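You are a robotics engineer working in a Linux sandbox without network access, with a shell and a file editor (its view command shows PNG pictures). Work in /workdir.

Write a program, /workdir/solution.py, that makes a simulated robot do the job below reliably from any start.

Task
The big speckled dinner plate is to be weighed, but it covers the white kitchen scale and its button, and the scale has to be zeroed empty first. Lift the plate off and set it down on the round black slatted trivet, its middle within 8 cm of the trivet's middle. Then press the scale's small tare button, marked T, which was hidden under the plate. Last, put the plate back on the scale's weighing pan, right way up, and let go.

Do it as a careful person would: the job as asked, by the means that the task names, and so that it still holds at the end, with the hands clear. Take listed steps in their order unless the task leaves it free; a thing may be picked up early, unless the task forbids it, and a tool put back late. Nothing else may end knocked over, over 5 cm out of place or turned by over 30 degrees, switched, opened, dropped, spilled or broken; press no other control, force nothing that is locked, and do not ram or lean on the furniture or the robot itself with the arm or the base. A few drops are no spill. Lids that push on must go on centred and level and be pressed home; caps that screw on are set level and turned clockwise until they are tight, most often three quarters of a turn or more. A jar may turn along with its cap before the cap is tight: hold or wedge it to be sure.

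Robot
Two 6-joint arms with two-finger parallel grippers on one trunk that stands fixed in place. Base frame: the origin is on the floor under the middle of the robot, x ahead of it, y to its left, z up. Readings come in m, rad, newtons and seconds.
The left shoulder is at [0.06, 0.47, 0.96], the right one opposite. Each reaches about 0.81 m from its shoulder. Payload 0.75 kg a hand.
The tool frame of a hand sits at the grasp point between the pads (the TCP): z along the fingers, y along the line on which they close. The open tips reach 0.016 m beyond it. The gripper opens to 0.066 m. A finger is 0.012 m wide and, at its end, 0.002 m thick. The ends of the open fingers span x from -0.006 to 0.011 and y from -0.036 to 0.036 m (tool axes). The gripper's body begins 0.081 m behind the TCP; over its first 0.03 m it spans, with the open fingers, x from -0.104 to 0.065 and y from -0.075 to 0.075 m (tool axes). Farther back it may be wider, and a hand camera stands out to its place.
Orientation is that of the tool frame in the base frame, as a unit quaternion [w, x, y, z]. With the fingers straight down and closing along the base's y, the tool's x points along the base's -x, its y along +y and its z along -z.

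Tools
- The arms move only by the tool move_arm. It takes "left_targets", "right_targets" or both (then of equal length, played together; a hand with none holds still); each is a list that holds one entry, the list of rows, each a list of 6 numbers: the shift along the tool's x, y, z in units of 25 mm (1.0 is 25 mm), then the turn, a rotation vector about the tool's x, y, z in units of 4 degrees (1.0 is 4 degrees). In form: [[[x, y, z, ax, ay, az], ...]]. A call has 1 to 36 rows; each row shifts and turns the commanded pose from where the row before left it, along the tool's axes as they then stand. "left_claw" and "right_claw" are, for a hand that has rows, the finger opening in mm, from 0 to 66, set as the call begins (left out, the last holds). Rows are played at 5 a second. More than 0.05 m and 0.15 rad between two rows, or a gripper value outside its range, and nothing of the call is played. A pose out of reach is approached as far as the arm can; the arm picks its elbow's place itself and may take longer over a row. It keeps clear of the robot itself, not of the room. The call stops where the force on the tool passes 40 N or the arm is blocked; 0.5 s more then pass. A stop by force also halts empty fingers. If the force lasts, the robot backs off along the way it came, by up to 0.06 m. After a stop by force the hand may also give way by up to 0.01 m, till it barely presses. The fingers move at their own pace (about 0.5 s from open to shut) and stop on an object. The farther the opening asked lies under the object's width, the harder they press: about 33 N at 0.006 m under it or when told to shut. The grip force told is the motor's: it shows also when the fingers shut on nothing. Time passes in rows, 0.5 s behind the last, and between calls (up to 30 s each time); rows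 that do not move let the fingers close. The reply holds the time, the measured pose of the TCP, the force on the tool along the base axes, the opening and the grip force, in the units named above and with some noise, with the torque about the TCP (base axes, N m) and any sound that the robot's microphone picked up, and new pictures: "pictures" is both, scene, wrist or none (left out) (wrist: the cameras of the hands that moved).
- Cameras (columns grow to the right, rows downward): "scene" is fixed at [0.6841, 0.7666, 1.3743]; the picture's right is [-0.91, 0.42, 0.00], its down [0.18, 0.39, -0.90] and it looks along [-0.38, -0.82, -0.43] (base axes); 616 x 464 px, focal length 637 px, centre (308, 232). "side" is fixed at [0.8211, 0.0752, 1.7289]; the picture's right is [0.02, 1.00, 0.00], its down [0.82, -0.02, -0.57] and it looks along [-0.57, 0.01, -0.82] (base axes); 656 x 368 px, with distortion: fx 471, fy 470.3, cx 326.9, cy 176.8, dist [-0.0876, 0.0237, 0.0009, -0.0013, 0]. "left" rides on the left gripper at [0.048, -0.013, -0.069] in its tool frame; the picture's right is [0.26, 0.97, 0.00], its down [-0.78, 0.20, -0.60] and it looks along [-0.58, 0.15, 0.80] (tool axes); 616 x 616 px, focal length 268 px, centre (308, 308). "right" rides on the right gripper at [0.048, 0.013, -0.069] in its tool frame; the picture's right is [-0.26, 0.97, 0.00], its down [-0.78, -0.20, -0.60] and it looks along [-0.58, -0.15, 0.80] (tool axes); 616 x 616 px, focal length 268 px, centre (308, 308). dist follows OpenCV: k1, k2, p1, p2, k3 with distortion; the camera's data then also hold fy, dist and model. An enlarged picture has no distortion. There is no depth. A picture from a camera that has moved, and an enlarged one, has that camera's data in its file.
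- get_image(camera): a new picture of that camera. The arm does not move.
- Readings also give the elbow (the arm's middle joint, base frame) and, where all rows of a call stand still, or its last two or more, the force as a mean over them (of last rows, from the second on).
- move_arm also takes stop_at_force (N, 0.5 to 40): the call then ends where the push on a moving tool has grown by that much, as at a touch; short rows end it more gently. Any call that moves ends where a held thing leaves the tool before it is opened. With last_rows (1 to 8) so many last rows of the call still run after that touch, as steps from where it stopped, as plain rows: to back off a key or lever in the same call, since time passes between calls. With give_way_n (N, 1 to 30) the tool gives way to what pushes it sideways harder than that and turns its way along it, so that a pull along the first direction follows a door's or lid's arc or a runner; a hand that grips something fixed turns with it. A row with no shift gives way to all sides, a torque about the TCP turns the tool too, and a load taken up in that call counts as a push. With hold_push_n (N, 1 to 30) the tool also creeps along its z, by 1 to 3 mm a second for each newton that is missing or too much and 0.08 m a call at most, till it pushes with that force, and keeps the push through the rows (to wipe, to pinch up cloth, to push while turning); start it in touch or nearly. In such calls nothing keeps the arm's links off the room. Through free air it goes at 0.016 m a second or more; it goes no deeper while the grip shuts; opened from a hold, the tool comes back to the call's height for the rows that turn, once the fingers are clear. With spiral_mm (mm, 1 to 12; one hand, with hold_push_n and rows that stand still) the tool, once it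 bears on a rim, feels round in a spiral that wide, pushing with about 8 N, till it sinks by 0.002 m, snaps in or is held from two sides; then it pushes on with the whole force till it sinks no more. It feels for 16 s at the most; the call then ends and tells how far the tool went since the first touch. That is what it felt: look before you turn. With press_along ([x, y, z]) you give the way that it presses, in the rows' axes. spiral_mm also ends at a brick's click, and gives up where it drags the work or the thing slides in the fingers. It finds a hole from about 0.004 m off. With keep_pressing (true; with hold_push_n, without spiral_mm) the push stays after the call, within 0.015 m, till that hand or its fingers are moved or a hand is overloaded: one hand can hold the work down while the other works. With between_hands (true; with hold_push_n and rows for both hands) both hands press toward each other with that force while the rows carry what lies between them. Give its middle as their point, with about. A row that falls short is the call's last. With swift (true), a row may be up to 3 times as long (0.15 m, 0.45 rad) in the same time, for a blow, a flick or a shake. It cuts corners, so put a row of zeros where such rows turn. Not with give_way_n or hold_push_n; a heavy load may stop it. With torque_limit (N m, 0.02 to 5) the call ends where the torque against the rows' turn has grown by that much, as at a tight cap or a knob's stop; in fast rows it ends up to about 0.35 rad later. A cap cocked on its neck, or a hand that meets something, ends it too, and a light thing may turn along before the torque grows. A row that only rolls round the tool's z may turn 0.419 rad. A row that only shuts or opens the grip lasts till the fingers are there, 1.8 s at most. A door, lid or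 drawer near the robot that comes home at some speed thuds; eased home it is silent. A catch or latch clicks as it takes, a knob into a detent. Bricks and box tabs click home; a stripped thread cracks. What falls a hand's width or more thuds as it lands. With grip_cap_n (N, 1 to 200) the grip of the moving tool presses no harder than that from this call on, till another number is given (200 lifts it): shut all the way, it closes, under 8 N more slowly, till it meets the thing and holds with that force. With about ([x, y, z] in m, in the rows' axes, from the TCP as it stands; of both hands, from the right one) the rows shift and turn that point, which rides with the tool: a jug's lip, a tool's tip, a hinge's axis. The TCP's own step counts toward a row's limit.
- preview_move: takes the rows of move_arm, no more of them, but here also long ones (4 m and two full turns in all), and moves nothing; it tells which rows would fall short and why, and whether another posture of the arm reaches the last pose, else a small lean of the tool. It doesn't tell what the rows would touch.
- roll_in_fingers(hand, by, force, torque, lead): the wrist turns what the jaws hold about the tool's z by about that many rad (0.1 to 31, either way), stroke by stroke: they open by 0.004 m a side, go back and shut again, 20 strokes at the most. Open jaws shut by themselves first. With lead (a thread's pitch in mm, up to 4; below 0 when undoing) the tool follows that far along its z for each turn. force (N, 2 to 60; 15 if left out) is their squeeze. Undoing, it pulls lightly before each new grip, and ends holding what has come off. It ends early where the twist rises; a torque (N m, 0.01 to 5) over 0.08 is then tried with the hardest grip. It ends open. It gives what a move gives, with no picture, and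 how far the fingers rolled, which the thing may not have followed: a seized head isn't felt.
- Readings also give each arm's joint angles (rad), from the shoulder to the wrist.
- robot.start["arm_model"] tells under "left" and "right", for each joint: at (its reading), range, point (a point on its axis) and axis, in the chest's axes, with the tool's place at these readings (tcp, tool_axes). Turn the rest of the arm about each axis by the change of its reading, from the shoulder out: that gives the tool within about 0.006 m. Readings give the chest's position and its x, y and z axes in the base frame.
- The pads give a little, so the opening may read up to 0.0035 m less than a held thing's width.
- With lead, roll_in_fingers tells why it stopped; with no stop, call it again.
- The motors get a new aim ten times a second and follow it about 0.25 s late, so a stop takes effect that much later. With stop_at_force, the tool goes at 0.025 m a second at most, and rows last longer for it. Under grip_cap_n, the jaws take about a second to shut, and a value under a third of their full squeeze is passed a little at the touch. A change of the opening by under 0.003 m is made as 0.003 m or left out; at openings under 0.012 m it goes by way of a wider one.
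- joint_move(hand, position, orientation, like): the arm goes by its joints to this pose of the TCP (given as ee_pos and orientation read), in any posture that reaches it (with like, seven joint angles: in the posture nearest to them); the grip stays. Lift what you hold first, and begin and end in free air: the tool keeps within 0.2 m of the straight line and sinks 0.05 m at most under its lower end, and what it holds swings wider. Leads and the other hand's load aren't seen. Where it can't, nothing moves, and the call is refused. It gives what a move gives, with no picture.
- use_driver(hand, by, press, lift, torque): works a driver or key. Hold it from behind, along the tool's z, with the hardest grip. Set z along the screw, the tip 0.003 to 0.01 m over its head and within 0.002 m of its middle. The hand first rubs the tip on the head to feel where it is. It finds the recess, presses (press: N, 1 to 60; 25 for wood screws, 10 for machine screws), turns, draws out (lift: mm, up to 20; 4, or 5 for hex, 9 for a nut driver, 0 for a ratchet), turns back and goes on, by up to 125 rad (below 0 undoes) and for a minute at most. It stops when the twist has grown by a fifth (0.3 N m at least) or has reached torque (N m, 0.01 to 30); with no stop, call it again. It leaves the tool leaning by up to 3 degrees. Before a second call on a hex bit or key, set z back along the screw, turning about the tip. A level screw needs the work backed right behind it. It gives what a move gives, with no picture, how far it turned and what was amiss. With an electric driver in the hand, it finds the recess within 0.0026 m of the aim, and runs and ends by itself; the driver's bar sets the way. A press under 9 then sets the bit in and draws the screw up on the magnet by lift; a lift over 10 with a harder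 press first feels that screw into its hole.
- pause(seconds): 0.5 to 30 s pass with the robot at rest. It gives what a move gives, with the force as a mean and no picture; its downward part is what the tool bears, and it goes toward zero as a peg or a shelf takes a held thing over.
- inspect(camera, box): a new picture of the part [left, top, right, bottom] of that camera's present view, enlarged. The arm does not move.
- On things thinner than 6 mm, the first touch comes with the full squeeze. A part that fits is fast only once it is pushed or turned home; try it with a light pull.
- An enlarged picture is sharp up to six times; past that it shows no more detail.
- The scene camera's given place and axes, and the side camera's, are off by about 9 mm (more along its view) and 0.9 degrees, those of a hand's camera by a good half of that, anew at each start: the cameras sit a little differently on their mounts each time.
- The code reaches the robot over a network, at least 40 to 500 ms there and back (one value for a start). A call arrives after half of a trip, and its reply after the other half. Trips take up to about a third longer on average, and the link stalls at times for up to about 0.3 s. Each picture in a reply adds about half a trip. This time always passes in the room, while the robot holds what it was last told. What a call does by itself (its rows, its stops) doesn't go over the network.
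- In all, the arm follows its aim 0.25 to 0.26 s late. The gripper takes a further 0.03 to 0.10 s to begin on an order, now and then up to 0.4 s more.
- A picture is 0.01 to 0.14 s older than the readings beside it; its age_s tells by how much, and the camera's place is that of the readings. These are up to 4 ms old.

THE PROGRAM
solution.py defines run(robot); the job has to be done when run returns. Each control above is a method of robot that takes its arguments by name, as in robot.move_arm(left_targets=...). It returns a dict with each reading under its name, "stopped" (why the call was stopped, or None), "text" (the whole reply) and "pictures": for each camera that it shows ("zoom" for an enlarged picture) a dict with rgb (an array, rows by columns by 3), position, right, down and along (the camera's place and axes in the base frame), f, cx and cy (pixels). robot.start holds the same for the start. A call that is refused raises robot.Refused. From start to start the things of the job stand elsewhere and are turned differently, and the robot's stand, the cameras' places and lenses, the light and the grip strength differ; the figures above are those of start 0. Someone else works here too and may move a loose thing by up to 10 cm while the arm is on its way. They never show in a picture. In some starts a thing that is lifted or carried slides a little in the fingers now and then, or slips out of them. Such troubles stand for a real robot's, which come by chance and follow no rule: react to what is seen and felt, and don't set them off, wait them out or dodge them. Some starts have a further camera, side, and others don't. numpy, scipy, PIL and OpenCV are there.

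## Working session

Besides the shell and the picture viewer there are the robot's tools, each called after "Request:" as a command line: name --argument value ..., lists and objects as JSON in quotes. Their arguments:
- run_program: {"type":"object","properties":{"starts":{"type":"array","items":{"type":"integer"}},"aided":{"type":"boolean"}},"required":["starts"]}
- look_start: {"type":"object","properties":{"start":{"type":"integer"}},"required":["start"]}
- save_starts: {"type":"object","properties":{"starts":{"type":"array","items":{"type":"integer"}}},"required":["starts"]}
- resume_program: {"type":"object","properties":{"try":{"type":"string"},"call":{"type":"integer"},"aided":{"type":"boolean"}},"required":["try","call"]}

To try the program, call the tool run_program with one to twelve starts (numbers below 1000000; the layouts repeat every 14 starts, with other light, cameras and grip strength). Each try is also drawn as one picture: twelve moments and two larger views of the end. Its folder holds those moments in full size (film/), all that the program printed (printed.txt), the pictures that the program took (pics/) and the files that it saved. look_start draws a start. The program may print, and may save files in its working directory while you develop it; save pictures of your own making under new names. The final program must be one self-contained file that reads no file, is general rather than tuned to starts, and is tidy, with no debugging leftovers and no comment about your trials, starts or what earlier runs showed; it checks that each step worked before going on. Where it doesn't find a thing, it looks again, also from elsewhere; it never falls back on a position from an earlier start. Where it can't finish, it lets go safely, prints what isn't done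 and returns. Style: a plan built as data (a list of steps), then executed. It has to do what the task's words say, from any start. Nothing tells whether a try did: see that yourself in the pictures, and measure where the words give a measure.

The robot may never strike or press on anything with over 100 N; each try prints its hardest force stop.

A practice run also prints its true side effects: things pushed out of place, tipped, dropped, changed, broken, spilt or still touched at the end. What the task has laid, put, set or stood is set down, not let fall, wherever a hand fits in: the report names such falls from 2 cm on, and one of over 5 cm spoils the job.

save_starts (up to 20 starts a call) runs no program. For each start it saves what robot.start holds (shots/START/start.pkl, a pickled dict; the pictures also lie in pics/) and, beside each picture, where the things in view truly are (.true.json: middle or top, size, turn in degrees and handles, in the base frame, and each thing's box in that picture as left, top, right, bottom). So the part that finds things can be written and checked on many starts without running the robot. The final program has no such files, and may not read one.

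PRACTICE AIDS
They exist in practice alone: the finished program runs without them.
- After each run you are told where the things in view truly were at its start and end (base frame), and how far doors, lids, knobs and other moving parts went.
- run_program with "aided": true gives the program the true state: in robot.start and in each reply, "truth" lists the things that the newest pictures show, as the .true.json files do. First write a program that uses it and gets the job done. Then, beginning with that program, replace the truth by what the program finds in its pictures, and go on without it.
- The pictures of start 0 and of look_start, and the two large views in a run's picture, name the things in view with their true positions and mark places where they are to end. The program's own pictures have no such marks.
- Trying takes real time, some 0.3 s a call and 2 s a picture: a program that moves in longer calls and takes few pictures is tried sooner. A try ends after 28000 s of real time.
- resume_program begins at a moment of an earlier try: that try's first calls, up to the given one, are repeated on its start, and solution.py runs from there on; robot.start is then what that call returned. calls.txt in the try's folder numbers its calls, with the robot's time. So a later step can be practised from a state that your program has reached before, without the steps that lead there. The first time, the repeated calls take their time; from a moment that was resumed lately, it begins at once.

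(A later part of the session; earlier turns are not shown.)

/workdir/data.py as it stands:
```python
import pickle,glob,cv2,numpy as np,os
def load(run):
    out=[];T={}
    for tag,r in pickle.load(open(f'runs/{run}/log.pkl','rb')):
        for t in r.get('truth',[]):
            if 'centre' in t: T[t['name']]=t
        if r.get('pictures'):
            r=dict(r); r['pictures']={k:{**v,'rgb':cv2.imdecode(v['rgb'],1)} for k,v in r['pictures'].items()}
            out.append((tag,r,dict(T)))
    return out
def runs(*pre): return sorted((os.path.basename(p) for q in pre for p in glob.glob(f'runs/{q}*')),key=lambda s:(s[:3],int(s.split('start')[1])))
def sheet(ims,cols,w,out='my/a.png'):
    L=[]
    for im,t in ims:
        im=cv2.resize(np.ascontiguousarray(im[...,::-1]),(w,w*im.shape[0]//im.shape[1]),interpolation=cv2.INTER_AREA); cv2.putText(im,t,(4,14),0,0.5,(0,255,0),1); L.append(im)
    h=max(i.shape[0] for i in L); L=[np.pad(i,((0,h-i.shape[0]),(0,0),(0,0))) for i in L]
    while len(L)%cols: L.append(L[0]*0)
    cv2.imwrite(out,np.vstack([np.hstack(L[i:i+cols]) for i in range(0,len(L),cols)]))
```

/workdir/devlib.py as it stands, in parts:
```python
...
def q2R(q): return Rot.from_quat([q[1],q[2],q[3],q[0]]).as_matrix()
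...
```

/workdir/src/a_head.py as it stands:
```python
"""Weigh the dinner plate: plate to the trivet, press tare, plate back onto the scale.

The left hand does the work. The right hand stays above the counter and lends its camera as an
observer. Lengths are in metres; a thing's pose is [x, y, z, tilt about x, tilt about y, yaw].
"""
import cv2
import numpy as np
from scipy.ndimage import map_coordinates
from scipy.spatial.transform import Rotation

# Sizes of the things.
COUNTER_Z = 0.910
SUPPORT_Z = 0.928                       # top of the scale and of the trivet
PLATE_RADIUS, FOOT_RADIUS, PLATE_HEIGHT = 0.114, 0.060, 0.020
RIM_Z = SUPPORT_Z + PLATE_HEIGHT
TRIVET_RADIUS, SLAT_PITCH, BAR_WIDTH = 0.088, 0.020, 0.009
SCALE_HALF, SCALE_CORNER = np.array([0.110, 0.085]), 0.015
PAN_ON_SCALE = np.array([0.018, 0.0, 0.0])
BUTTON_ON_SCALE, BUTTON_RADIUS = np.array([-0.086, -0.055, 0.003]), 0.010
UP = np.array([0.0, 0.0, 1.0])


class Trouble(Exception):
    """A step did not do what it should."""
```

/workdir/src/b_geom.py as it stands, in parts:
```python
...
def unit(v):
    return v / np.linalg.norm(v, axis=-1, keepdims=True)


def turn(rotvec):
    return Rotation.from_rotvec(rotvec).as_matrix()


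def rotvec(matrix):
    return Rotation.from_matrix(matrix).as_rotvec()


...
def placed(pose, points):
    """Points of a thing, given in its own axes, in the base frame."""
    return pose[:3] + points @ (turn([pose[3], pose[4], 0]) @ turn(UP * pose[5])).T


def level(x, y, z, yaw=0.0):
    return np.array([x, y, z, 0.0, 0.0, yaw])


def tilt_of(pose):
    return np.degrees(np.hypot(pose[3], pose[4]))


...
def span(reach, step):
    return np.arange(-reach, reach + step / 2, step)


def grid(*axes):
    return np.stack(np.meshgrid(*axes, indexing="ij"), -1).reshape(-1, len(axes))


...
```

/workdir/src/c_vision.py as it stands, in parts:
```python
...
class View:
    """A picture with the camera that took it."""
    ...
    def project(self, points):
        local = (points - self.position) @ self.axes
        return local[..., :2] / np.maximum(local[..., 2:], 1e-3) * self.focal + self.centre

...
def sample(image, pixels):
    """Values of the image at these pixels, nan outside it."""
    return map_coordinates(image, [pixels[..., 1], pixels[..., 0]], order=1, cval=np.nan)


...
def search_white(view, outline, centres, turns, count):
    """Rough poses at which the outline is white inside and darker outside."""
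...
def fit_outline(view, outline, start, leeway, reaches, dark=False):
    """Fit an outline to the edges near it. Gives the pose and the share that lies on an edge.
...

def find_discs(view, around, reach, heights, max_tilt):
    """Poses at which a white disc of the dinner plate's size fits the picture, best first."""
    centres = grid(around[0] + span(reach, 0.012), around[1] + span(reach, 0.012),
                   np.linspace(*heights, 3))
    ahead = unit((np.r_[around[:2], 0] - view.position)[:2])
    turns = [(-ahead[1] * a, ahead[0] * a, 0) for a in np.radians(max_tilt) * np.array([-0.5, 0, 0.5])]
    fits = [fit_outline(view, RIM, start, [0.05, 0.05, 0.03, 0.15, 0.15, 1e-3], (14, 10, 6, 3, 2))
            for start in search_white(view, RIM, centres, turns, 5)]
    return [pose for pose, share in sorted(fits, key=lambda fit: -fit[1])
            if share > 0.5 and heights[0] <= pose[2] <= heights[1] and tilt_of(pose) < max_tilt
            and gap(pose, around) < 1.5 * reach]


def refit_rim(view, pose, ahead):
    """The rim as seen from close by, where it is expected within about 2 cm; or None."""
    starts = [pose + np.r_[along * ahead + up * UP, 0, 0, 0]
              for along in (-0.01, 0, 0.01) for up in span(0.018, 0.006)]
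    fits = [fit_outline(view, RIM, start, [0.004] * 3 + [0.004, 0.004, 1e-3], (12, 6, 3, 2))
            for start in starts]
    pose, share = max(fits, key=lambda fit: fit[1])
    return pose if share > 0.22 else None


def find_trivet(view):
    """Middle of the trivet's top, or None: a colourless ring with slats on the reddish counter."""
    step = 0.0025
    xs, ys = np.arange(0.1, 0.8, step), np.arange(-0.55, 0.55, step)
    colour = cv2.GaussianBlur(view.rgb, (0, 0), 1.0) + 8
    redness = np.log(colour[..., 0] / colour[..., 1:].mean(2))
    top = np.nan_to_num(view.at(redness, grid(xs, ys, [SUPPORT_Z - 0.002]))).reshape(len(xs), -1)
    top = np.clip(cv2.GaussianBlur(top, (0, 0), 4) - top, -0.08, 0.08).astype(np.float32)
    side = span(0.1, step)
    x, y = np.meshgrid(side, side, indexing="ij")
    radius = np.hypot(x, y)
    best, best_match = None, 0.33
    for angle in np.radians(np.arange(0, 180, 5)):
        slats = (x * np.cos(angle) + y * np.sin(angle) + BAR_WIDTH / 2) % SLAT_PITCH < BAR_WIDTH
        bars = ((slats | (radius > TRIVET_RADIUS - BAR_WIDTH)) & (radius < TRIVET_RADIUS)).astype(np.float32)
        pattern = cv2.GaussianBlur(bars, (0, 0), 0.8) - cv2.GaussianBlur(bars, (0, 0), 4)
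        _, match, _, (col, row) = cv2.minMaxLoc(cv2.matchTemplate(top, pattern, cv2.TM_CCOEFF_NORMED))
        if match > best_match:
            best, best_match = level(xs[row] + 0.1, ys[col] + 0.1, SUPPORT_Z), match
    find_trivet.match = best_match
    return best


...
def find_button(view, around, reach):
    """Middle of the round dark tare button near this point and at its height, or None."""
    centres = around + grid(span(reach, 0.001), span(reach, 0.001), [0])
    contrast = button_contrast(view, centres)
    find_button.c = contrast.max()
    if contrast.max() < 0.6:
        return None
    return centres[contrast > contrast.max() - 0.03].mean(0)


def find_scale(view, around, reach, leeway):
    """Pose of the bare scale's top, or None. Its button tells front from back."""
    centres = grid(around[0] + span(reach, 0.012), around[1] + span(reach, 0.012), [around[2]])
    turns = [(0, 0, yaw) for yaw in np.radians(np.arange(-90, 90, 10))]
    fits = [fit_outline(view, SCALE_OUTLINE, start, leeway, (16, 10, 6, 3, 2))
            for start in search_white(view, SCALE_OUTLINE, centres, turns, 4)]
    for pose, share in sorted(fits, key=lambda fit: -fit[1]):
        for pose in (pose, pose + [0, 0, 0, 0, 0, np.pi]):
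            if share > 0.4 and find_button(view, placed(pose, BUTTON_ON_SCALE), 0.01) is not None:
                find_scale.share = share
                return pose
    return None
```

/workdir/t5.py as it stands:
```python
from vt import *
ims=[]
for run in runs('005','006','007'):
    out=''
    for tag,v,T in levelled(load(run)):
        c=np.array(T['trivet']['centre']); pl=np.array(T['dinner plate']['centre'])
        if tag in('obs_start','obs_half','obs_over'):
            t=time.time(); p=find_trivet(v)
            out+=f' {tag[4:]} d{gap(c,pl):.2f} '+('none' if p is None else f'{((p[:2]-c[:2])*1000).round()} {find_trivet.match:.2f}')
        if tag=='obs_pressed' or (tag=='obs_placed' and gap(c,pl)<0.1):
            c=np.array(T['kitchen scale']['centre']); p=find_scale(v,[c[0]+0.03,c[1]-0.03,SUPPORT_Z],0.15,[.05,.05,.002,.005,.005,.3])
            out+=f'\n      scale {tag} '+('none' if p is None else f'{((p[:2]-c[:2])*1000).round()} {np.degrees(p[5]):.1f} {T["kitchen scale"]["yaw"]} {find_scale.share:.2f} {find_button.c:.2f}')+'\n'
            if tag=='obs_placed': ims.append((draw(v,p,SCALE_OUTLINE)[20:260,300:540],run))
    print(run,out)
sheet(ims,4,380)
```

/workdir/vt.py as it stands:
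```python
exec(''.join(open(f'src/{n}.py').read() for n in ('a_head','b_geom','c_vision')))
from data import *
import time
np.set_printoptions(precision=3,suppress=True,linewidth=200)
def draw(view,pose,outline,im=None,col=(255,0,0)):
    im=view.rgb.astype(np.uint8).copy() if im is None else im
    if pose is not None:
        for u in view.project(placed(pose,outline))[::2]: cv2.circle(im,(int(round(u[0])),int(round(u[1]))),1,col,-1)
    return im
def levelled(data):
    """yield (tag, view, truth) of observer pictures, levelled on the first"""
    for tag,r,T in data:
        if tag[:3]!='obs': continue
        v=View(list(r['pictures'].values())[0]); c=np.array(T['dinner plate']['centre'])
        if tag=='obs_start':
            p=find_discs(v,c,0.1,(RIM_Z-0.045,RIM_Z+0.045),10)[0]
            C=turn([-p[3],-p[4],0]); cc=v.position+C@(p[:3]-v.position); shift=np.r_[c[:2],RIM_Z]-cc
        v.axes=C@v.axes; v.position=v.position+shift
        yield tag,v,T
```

View /workdir/my/a.png

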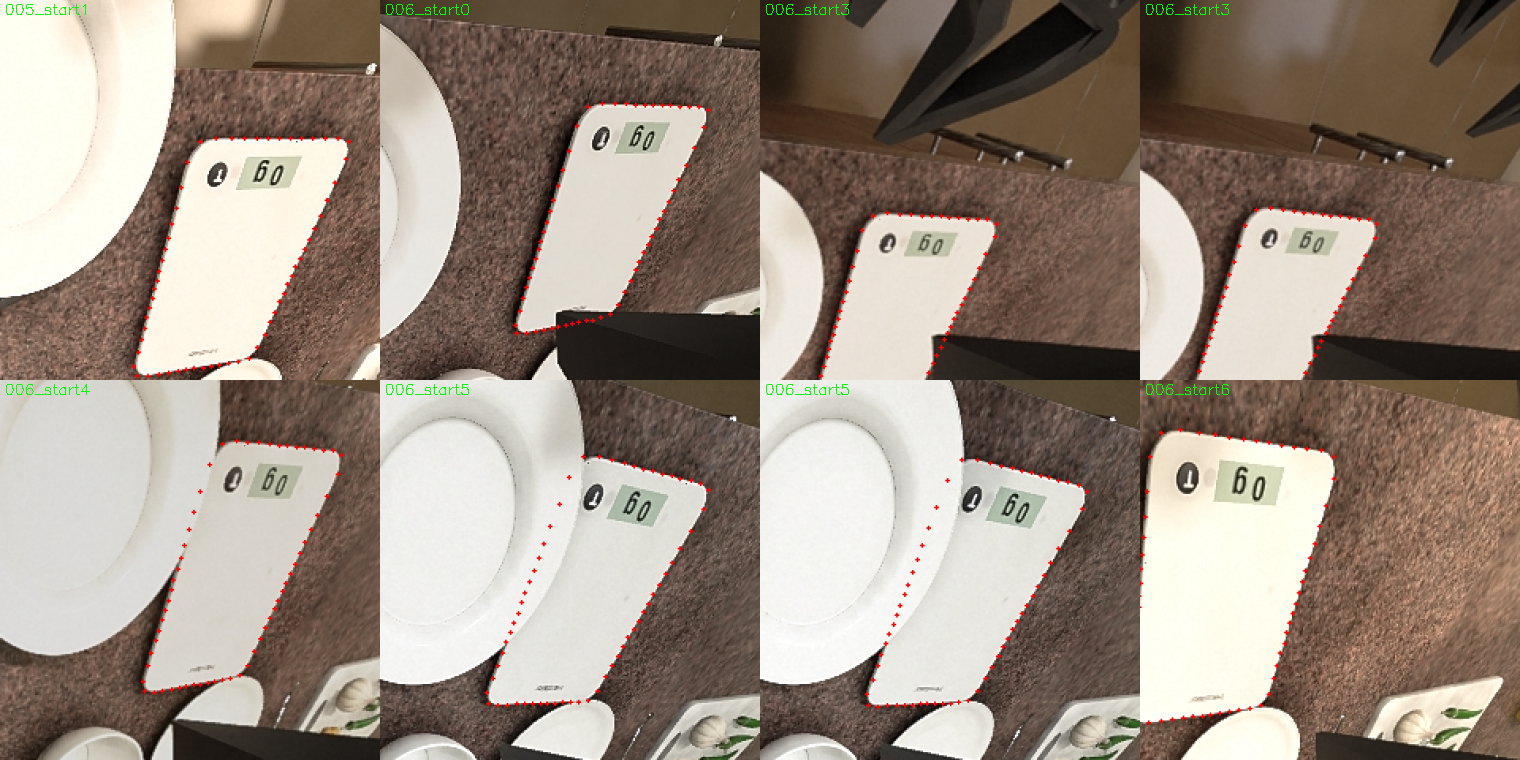

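```bash
cd /workdir && python - <<'EOF'
s=open('src/c_vision.py').read()
s=s.replace("""        _, match, _, (col, row) = cv2.minMaxLoc(cv2.matchTemplate(top, pattern, cv2.TM_CCOEFF_NORMED))
""","""        pattern /= abs(pattern).sum()
        _, match, _, (col, row) = cv2.minMaxLoc(cv2.matchTemplate(top, pattern, cv2.TM_CCORR))
""")
s=s.replace("top = np.clip(cv2.GaussianBlur(top, (0, 0), 4) - top, -0.08, 0.08).astype(np.float32)","top = np.clip((cv2.GaussianBlur(top, (0, 0), 4) - top) / 0.03, -1, 1).astype(np.float32)")
s=s.replace("best, best_match = None, 0.33","best, best_match = None, 0.1")
open('src/c_vision.py','w').write(s)
EOF
python t5.py | grep -v '^ *$' | grep -v scale
cat > t6.py <<'EOF'
from vt import *
from devlib import q2R
ims=[]
for run in runs('005','006'):
    out=''
    for tag,r,T in load(run):
        if tag in('scale','hover','near'):
            v=View(list(r['pictures'].values())[0]); c=np.array(T['kitchen scale']['centre'])
            if tag=='scale':
                p=find_scale(v,[c[0],c[1],SUPPORT_Z],0.06,[.05,.05,.03,.1,.1,.3])
                if p is None: out+=' none'; ims.append((draw(v,p,SCALE_OUTLINE)[:400,:500],run)); break
                b=placed(p,BUTTON_ON_SCALE); out+=f'{((p[:3]-c-[0,0,.009])*1000).round()} {np.degrees(p[3:]).round(1)} {find_scale.share:.2f}'
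                ims.append((draw(v,p,SCALE_OUTLINE)[:400,:500],run))
            q=find_button(v,b,0.02); out+=f' | {tag} {None if q is None else ((q-b)*1000).round()} {find_button.c:.2f}'
            if tag=='near' and q is not None: ims.append((draw(v,level(*q),CIRCLE*BUTTON_RADIUS)[150:310,220:420],run))
    print(run,out)
sheet(ims,4,380)
EOF
python t6.py
```

```text
005_start1  start d0.27 [1. 1.] 0.75 half d0.14 [1. 1.] 0.58 over d0.01 [ 11. 258.] 0.14
 half d0.15 [1. 1.] 0.61 over d0.28 [-1.  1.] 0.76
006_start0  start d0.33 [24.  1.] 0.81 half d0.17 [24.  1.] 0.78 over d0.02 [-41. 323.] 0.13
 half d0.16 [24.  1.] 0.77 over d0.33 [24.  1.] 0.83
006_start2  start d0.28 [-16.   5.] 0.73 half d0.28 [-16.   5.] 0.73 over d0.28 [-16.   5.] 0.73
006_start3  start d0.24 [-6.  2.] 0.84 half d0.13 [-6. -0.] 0.65 over d0.01 [ 22. -25.] 0.15
 half d0.01 [-28. 240.] 0.14 over d0.01 [-28. 240.] 0.14
006_start4  start d0.23 [14. -1.] 0.81 half d0.12 [14. -3.] 0.57 over d0.01 [314. 112.] 0.24
 half d0.11 [14. -3.] 0.54 over d0.24 [14. -3.] 0.80
006_start5  start d0.20 [-5.  1.] 0.76 half d0.11 [-5.  1.] 0.57 over d0.02 [273.  63.] 0.22
 half d0.02 [273.  63.] 0.22 over d0.02 [270.  61.] 0.22
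006_start6  start d0.22 [5. 0.] 0.67 half d0.12 [8. 0.] 0.46 over d0.01 [270.  75.] 0.19
 half d0.10 [8. 0.] 0.34 over d0.21 [5. 0.] 0.69
007_start7  start d0.27 [2. 2.] 0.84
007_start8  start d0.27 [-3.  1.] 0.89
007_start9  start d0.25 [-14.   2.] 0.75
007_start10  start d0.26 [-3.  2.] 0.58
007_start11  start d0.22 [6. 2.] 0.85
007_start12  start d0.42 [-12.   4.] 0.85
007_start13  start d0.32 [-6.  3.] 0.74
007_start14  start d0.33 [22.  3.] 0.82
007_start15  start d0.27 [1. 1.] 0.81
007_start16  start d0.28 [-16.   5.] 0.73
007_start17  start d0.24 [-6.  2.] 0.84
007_start18  start d0.23 [14. -1.] 0.80
005_start1 [-2. -0.  1.] [-0.7  1.  -1.5] 0.72 | scale [0. 0. 0.] 1.00 | hover [1. 1. 0.] 1.00 | near None 0.26
006_start0 [ 9. -1. -6.] [-0.7  0.1 -1.4] 0.82 | scale [0. 0. 0.] 1.00 | hover [0. 0. 0.] 1.00 | near [0. 0. 0.] 0.70
006_start2  none
006_start3 [13.  3. 12.] [ 4.  -3.4 -0.6] 0.79 | scale [0. 0. 0.] 1.00 | hover [-4. -6.  0.] 1.00 | near [-5. -8.  0.] 0.79
006_start4 [-7.  2. -1.] [-0.7 -0.1  2.3] 0.84 | scale [0. 0. 0.] 1.00 | hover [-2.  1.  0.] 1.00 | near [-2.  2.  0.] 0.70
006_start5 [  1.   3. -17.] [-1.4  1.7  0.5] 0.69 | scale [0. 0. 0.] 1.00 | hover [2. 4. 0.] 1.00 | near [2. 4. 0.] 0.65
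006_start6 [-3.  6. -1.] [ 1.1  0.7 -0.3] 0.82 | scale [0. 0. 0.] 1.00 | hover [ 2. -1.  0.] 1.00 | near [ 2. -2.  0.] 0.65
```

View /workdir/my/a.png

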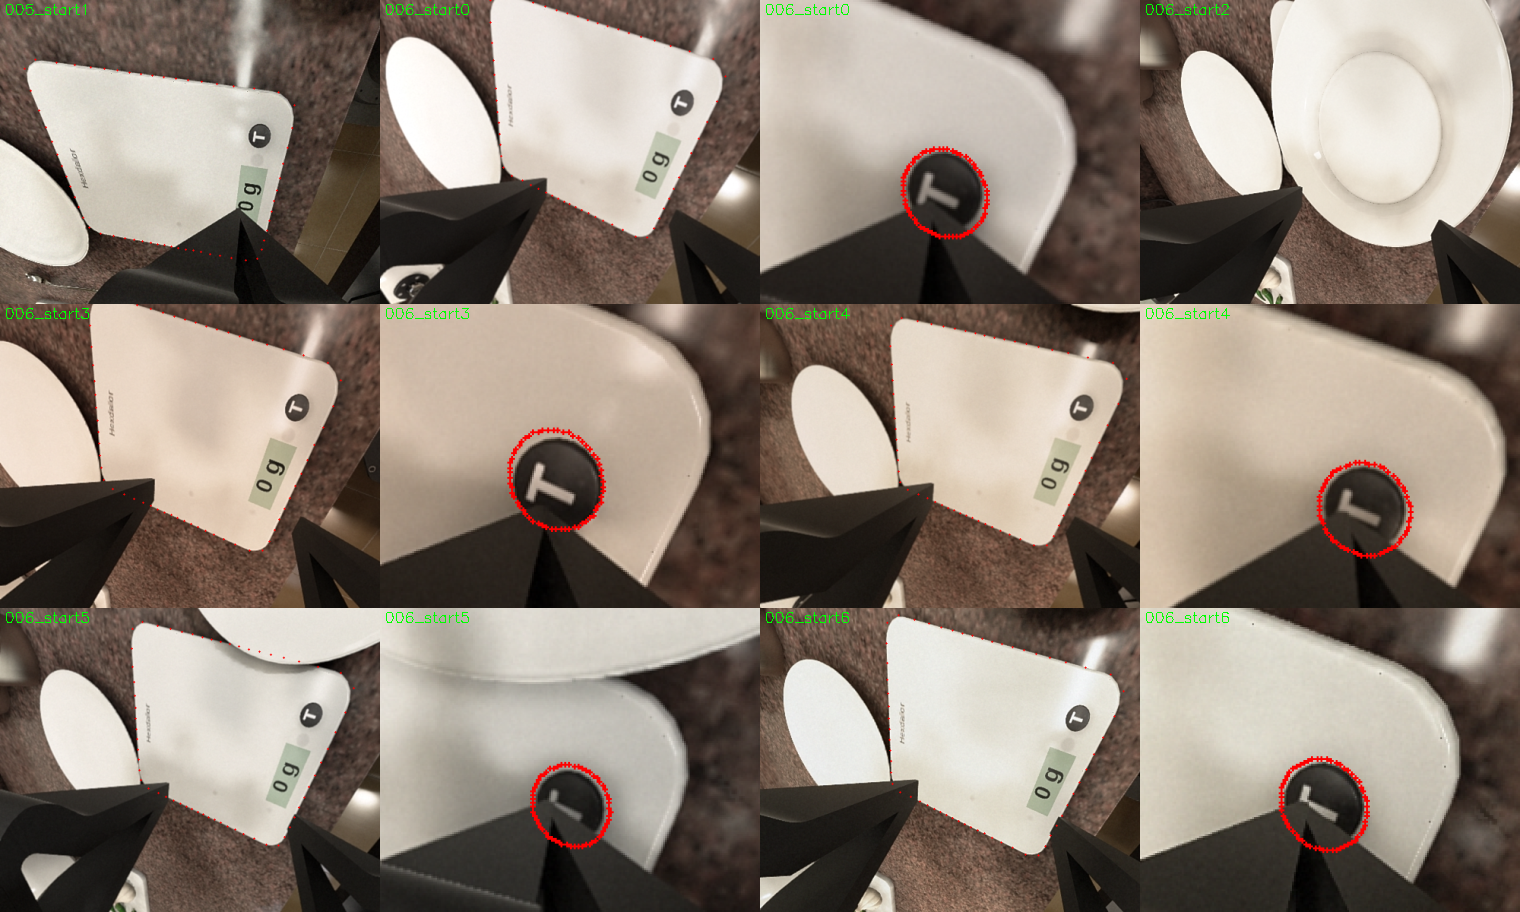

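```bash
cd /workdir && sed -i 's/np.array(\[-0.086, -0.055, 0.003\]), 0.010/np.array([-0.086, -0.055, 0.003]), 0.009/' src/a_head.py && python - <<'EOF'
s=open('src/c_vision.py').read()
s=s.replace("best, best_match = None, 0.1","best, best_match = None, 0.35")
for l in ("    find_trivet.match = best_match\n","    find_button.c = contrast.max()\n","                find_scale.share = share\n"): s=s.replace(l,"")
a=s.index('def find_discs'); b=s.index('def refit_rim')
s=s[:a]+'''def find_discs(view, expected, reach, rise, tilt):
    """Poses at which a white disc of the dinner plate's size fits the picture, best first.

    They differ from the expected pose by at most reach sideways, rise in height and tilt in degrees.
    """
    centres = expected[:3] + grid(span(reach, 0.012), span(reach, 0.012), span(rise / 2, rise / 2))
    ahead = unit((expected[:3] - view.position)[:2])
    turns = [expected[3:] + np.radians(a) * np.array([-ahead[1], ahead[0], 0]) for a in (-5, 0, 5)]
    fits = [fit_outline(view, RIM, start, [0.05, 0.05, 0.03, 0.15, 0.15, 1e-3], (14, 10, 6, 3, 2))
            for start in [expected] + search_white(view, RIM, centres, turns, 6)]
    return [pose for pose, share in sorted(fits, key=lambda fit: -fit[1])
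            if share > 0.45 and gap(pose, expected) < 1.5 * reach
            and abs(pose[2] - expected[2]) < rise and tilt_of(pose - expected) < tilt]


'''+s[b:]
s+='''

def camera_offset(view, position, axes, opening):
    """How far a hand's camera truly sits from its given place (tool axes), from its open fingers."""
    edges = [((5.0, 2.1, 15.5), (9.9, 12.0, -8.0), 14), ((4.3, 0.3, 16.0), (-3.6, 0.3, 16.0), 6),
             ((-5.7, 0.4, 13.7), (-14.8, 2.9, -12.0), 14)]          # a fingertip's outline, mm

    def on_both_fingers(points):
        points = points / 1000 + [0, opening / 2, 0]
        return position + np.vstack([points, points * [1, -1, 1]]) @ axes.T

    outline = on_both_fingers(np.vstack([np.linspace(a, b, n) for a, b, n in edges]))
    further = on_both_fingers(np.vstack([np.linspace(a, b, n) + 0.01 * np.subtract(b, a) for a, b, n in edges]))
    inside = on_both_fingers(np.tile([0.0, 4.0, 2.0], (len(outline) // 2, 1)))
    pixels = view.project(outline)
    normals = unit((view.project(further) - pixels) @ [[0, -1], [1, 0]])
    normals *= np.sign(np.sum(normals * (pixels - view.project(inside)), 1))[:, None]

    def contrasts(image, offsets, width):
        pixels = view.project(outline - (offsets @ axes.T)[:, None])
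        return np.nan_to_num(sample(image, pixels + width * normals) - sample(image, pixels - width * normals))

    rough = grid(*[span(0.016, 0.001)] * 3)
    contrast = contrasts(cv2.GaussianBlur(np.log(view.gray + 15), (0, 0), 1.5), rough, 2.5)
    fine = rough[np.clip(contrast, -0.3, 0.6).mean(1).argmax()] + grid(*[span(0.0012, 0.0002)] * 3)
    contrast = contrasts(view.gray, fine, 1.2)
    return fine[(contrast / (abs(contrast).max(0) + 10)).mean(1).argmax()]


'''
open('src/c_vision.py','w').write(s)
EOF
cat > src/d_arm.py <<'EOF'
# ---------------------------------------------------------------- moving

# Reading minus command of each joint (rad) as it turns forward and as it turns back.
FRICTION_LAG = np.array([[-4, 2, 0, 2, -1, -4], [3, 32, 17, 8, 10, 3]]) / 1000
PLATE_LAG = np.array([[0, 5, 3, 8, 0, 0], [0, 13, 3, 8, 0, 0]]) / 1000
JOINTS = [0, 1, 3, 4, 5, 6]
STILL = [[0.0] * 6]


class Arm:
    """One arm. Its joints trail their command, so a path is commanded ahead by their lag."""

    def __init__(self, robot, side):
        self.robot, self.side = robot, side
        self.model = {k: np.array(robot.start["arm_model"][side][k]) for k in ("at", "point", "axis", "tcp")}
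        self.shoulder = self.model["point"][1] + robot.start["chest position"]
        self.lags = {False: FRICTION_LAG.copy(), True: FRICTION_LAG + PLATE_LAG}
        self.loaded = False
        self.camera_offset = np.zeros(3)
        self.read(robot.start)
        self.command = self.position, self.axes

    def read(self, reply):
        self.reply = reply
        self.position = np.array(reply[self.side + "_ee_pos"])
        self.axes = Rotation.from_quat(np.roll(reply[self.side + "_orientation"], -1)).as_matrix()
        self.joints = np.array(reply[self.side + "_joint angles"])[JOINTS]
        self.opening = reply[self.side + "_grip_width"]

    def look(self):
        view = View(self.robot.get_image(camera=self.side)["pictures"][self.side])
        view.position += self.axes @ self.camera_offset
        return view

    def jacobian(self, joints):
        axes, shift, lines = np.eye(3), np.zeros(3), []
        for angle, i in zip(joints, JOINTS):
            point, axis = self.model["point"][i], unit(self.model["axis"][i])
            lines.append((axes @ point + shift, axes @ axis))
            step = turn(axis * (angle - self.model["at"][i]))
            axes, shift = axes @ step, shift + axes @ (point - step @ point)
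        tcp = axes @ self.model["tcp"] + shift
        return np.array([np.r_[np.cross(axis, tcp - point), axis] for point, axis in lines]).T

    def joint_change(self, joints, start, end):
        twist = np.r_[end[0] - start[0], rotvec(end[1] @ start[1].T)]
        jacobian = self.jacobian(joints)
        return np.linalg.solve(jacobian.T @ jacobian + 1e-5 * np.eye(6), jacobian.T @ twist)

    def lag(self):
        return self.joint_change(self.joints, self.command, (self.position, self.axes))

    def rows_to(self, position, axes, step):
        """Rows that take the command to this pose in a straight line."""
        shift, swing = position - self.command[0], rotvec(self.command[1].T @ axes)
        count = int(max(1, np.ceil(np.linalg.norm(shift) / step), np.ceil(np.linalg.norm(swing) / 0.14)))
        rows = [np.r_[(self.command[1] @ turn(swing * i / count)).T @ shift / 0.025,
                      np.degrees(swing) / 4] / count for i in range(count)]
        self.command = position, axes
        return [row.tolist() for row in rows]

    def play(self, rows, opening=None, **options):
        """Play the rows. Gives why the arm stopped short of their end, or None."""
        if opening is not None:
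            options[self.side + "_claw"] = opening * 1000
        for first in range(0, len(rows), 36):
            self.read(self.robot.move_arm(**{self.side + "_targets": [rows[first:first + 36]]}, **options))
            if self.reply["stopped"]:
                return self.reply["stopped"]
        return None

    def swing_to(self, position, axes, posture):
        """Go by the joints; afterwards the command is known to be exactly this pose."""
        orientation = np.roll(Rotation.from_matrix(axes).as_quat(), 1)
        self.read(self.robot.joint_move(hand=self.side, position=position.tolist(),
                                        orientation=orientation.tolist(), like=posture))
        self.command = position, axes

    def rest(self):
        """Set the command to where the hand is, as is needed after a stop."""
        self.command = self.position, self.axes
        self.swing_to(self.position, self.axes, self.reply[self.side + "_joint angles"])

    def move(self, position, axes=None, step=0.025, opening=None, free=True):
        """Move the hand itself along a straight line. In free air, learn the joints' lag from it."""
        axes = self.axes if axes is None else axes
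        shift, swing = position - self.position, rotvec(axes @ self.axes.T)
        count = int(max(1, np.ceil(np.linalg.norm(shift) / step), np.ceil(np.linalg.norm(swing) / (4 * step))))
        lags, lag, before = self.lags[self.loaded], self.lag(), self.joints
        joints, pose, rows = before, (self.position, self.axes), []
        for share in np.arange(1, count + 1) / count:
            onward = self.position + share * shift, turn(share * swing) @ self.axes
            change = self.joint_change(joints, pose, onward)
            joints, pose = joints + change, onward
            full = np.where(change > 0, lags[0], lags[1])
            lag = full + (lag - full) * np.exp(-abs(change) / 0.002)
            trail = self.jacobian(joints) @ lag
            rows += self.rows_to(pose[0] - trail[:3], turn(-trail[3:]) @ pose[1], 0.045)
        stopped = self.play(rows + STILL, opening)
        if stopped:
            self.rest()
            raise Trouble(f"the {self.side} arm stopped: {stopped}")
        if free:
            sliding = (abs(lag - full) < 0.001) & (abs(self.joints - before) > 0.003)
            seen = np.clip(self.lag(), -0.03, 0.08)
            lags[0] = np.where(sliding & (change > 0), seen, np.minimum(lags[0], seen))
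            lags[1] = np.where(sliding & (change < 0), seen, np.maximum(lags[1], seen))

    def settle(self, position, axes=None, within=0.003, **options):
        """Move, and trim till the hand is there."""
        axes = self.axes if axes is None else axes
        for _ in range(4):
            self.move(position, axes, **options)
            if np.linalg.norm(self.position - position) < within:
                return
        if np.linalg.norm(self.position - position) > 0.02:
            raise Trouble(f"the {self.side} hand does not get to its place")

    def grip(self, opening, rows=3):
        self.play(STILL * rows, opening)


class Observer:
    """The camera of the idle hand. It is levelled on the resting plate, as its own tilt is unsure."""

    def __init__(self, arm):
        self.arm, self.righting, self.rise = arm, np.eye(3), 0.0
        view = View(arm.reply["pictures"][arm.side])
        self.mount, self.mount_axes = arm.axes.T @ (view.position - arm.position), arm.axes.T @ view.axes

    def aim(self, place, right_end, left_end):
        """From this place, put both ends of the work area in the clear part of the picture."""
        rays = unit(np.array([right_end[:3], left_end[:3]]) - place) @ self.righting
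        camera = Rotation.align_vectors(rays, unit(np.array([[-0.4, -0.62, 1], [0.4, -0.70, 1]])))[0]
        axes = camera.as_matrix() @ self.mount_axes.T
        self.arm.move(place - axes @ self.mount, axes, step=0.035, free=False)

    def look(self):
        view = self.arm.look()
        view.axes, view.position = self.righting @ view.axes, view.position + self.rise * UP
        return view

    def level_on_plate(self, expected, reach):
        """Find the plate lying on its support and correct the camera by it. Gives its pose, or None."""
        view = self.look()
        for pose in find_discs(view, expected, reach, 0.06, 10):
            righting = turn([-pose[3], -pose[4], 0])
            centre = view.position + righting @ (pose[:3] - view.position)
            if abs(centre[2] - RIM_Z) < 0.03:           # smaller crockery seems to lie much lower
                self.righting, self.rise = righting @ self.righting, self.rise + RIM_Z - centre[2]
                return level(centre[0], centre[1], RIM_Z)
        return None


EOF
python - <<'EOF'
import pickle
d=pickle.load(open('/workdir/shots/0/start.pkl','rb')); print(d['arm_model']['left']); print([k for k in d])
EOF
cat > t7.py <<'EOF'
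from vt import *
from devlib import q2R
for run in runs('007'):
    s=int(run.split('start')[1]); d=pickle.load(open(f'shots/{s}/start.pkl','rb')); out=[]
    for r in [d]+[r for tag,r,T in load(run) if tag[:4]=='look']:
        t=time.time(); out.append((camera_offset(View(r['pictures']['left']),np.array(r['left_ee_pos']),q2R(r['left_orientation']),r['left_grip_width'])*1000).round(1))
    print(run,*out,round(time.time()-t,2))
EOF
python t7.py
```

```text
{'at': [0.51592, 0.02426, 0.0, 1.40045, 0.00087, 1.72718, 0.51487], 'range': [[-3.05433, 3.05433], [-1.81514, 1.22173], [0.0, 0.0], [0.03491, 3.10669], [-3.05433, 3.05433], [-1.8326, 2.19911], [-3.05433, 3.05433]], 'point': [[0.06, 0.47, -0.048], [0.06, 0.47, 0.0], [0.06, 0.47, 0.0], [0.1181, 0.437, 0.2985], [0.2902, 0.3394, 0.3276], [0.3763, 0.2906, 0.3421], [0.3753, 0.2911, 0.2374]], 'axis': [[0.0, 0.0, -1.0], [0.4933, 0.8699, 0.0], [0.0, 0.0, 0.0], [0.4933, 0.8699, 0.0], [-0.8606, 0.488, -0.1456], [0.4934, 0.8698, -0.0009], [0.0094, -0.0043, 0.9999]], 'slides': [False, False, False, False, False, False, False], 'tcp': [0.3745, 0.2915, 0.1424], 'tool_axes': [[-1.0, 0.0003, 0.0086], [0.0003, 1.0, 0.0043], [-0.0086, 0.0043, -1.0]]}
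['stopped', 'text', 'clock', 'left_ee_pos', 'left_orientation', 'left_ft_force', 'left_ft_torque', 'left_grip_width', 'left_grip_force', 'left_joint angles', 'left_elbow', 'right_ee_pos', 'right_orientation', 'right_ft_force', 'right_ft_torque', 'right_grip_width', 'right_grip_force', 'right_joint angles', 'right_elbow', 'chest position', 'chest axes', 'pictures', 'arm_model']
007_start7 [4.8 6.8 1.4] [4.  7.4 1.4] [4.4 7.  1.6] 0.48
007_start8 [-3.  -4.4 -1.2] [-8.  -5.2 11.8] [-7.6 -5.6 10. ] 0.43
007_start9 [-10.8   3.4   2.6] [-10.2   3.6   2.8] [-14.6   1.2  14. ] 2.33
007_start10 [-5.4 -4.   3.8] [-10.4  -5.4  15.6] [-10.   -5.2  15.2] 0.51
007_start11 [-2.   3.  -1.6] [-7.2  1.2  7.4] [-7.4  0.8  7.6] 2.75
007_start12 [-3.2  0.  -5. ] [-3.   0.2 -5. ] [-7.  -1.6 10.2] 0.48
007_start13 [-5.   1.8  3.6] [-9.8  0.8 14.8] [-8.4  0.8 17.2] 0.42
007_start14 [-2.2  4.8  3.2] [-8.   2.6 13.8] [-7.8  2.4 12. ] 0.41
007_start15 [0.8 0.2 1.4] [0.6 0.8 0. ] [-4.2 -1.  10.4] 0.45
007_start16 [-1.8 -0.4  2.6] [-1.6  0.2  2.8] [-6.4 -2.  13.6] 1.19
007_start17 [ 0.6 -5.4 -1.2] [-3.4 -6.  13.6] [-3.4 -6.  13.8] 1.45
007_start18 [-5.2  4.4 -9.8] [ -5.8   5.2 -10.2] [-10.2   3.    0.8] 0.42
```

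```bash
cd /workdir && cat > t7.py <<'EOF'
from vt import *
from devlib import q2R
for run in runs('006'):
    s=int(run.split('start')[1]); d=pickle.load(open(f'shots/{s}/start.pkl','rb')); out=[]
    for r in [d]+[r for tag,r,T in load(run) if tag in('scale','pressed')]:
        out.append((camera_offset(View(r['pictures']['left']),np.array(r['left_ee_pos']),q2R(r['left_orientation']),r['left_grip_width'])*1000).round(1))
    print(run,*out)
ims=[]
for s in range(14):
    r=pickle.load(open(f'shots/{s}/start.pkl','rb')); ims.append((r['pictures']['left']['rgb'][130:380,150:470],str(s)))
sheet(ims,7,220)
EOF
python t7.py
```

```text
006_start0 [ 0.4  1.4 -6.8] [-0.4  1.2 -7. ] [ 0.   1.2 -7.2]
006_start2 [1.2 0.4 0. ] [2.  0.4 0. ]
006_start3 [-3.6  3.2  3.4] [-4.   4.2  3. ] [-10.2   7.4  16.2]
006_start4 [-4.4 -4.6  2.2] [-4.4 -4.8  1.6] [-4.  -4.6  1.8]
006_start5 [  0.4   1.  -10.8] [  0.    1.4 -11.4] [-9.   3.6  9. ]
006_start6 [-3.2  3.6 -1. ] [-4.   4.4 -2.2] [-4.   4.2 -1.2]
```

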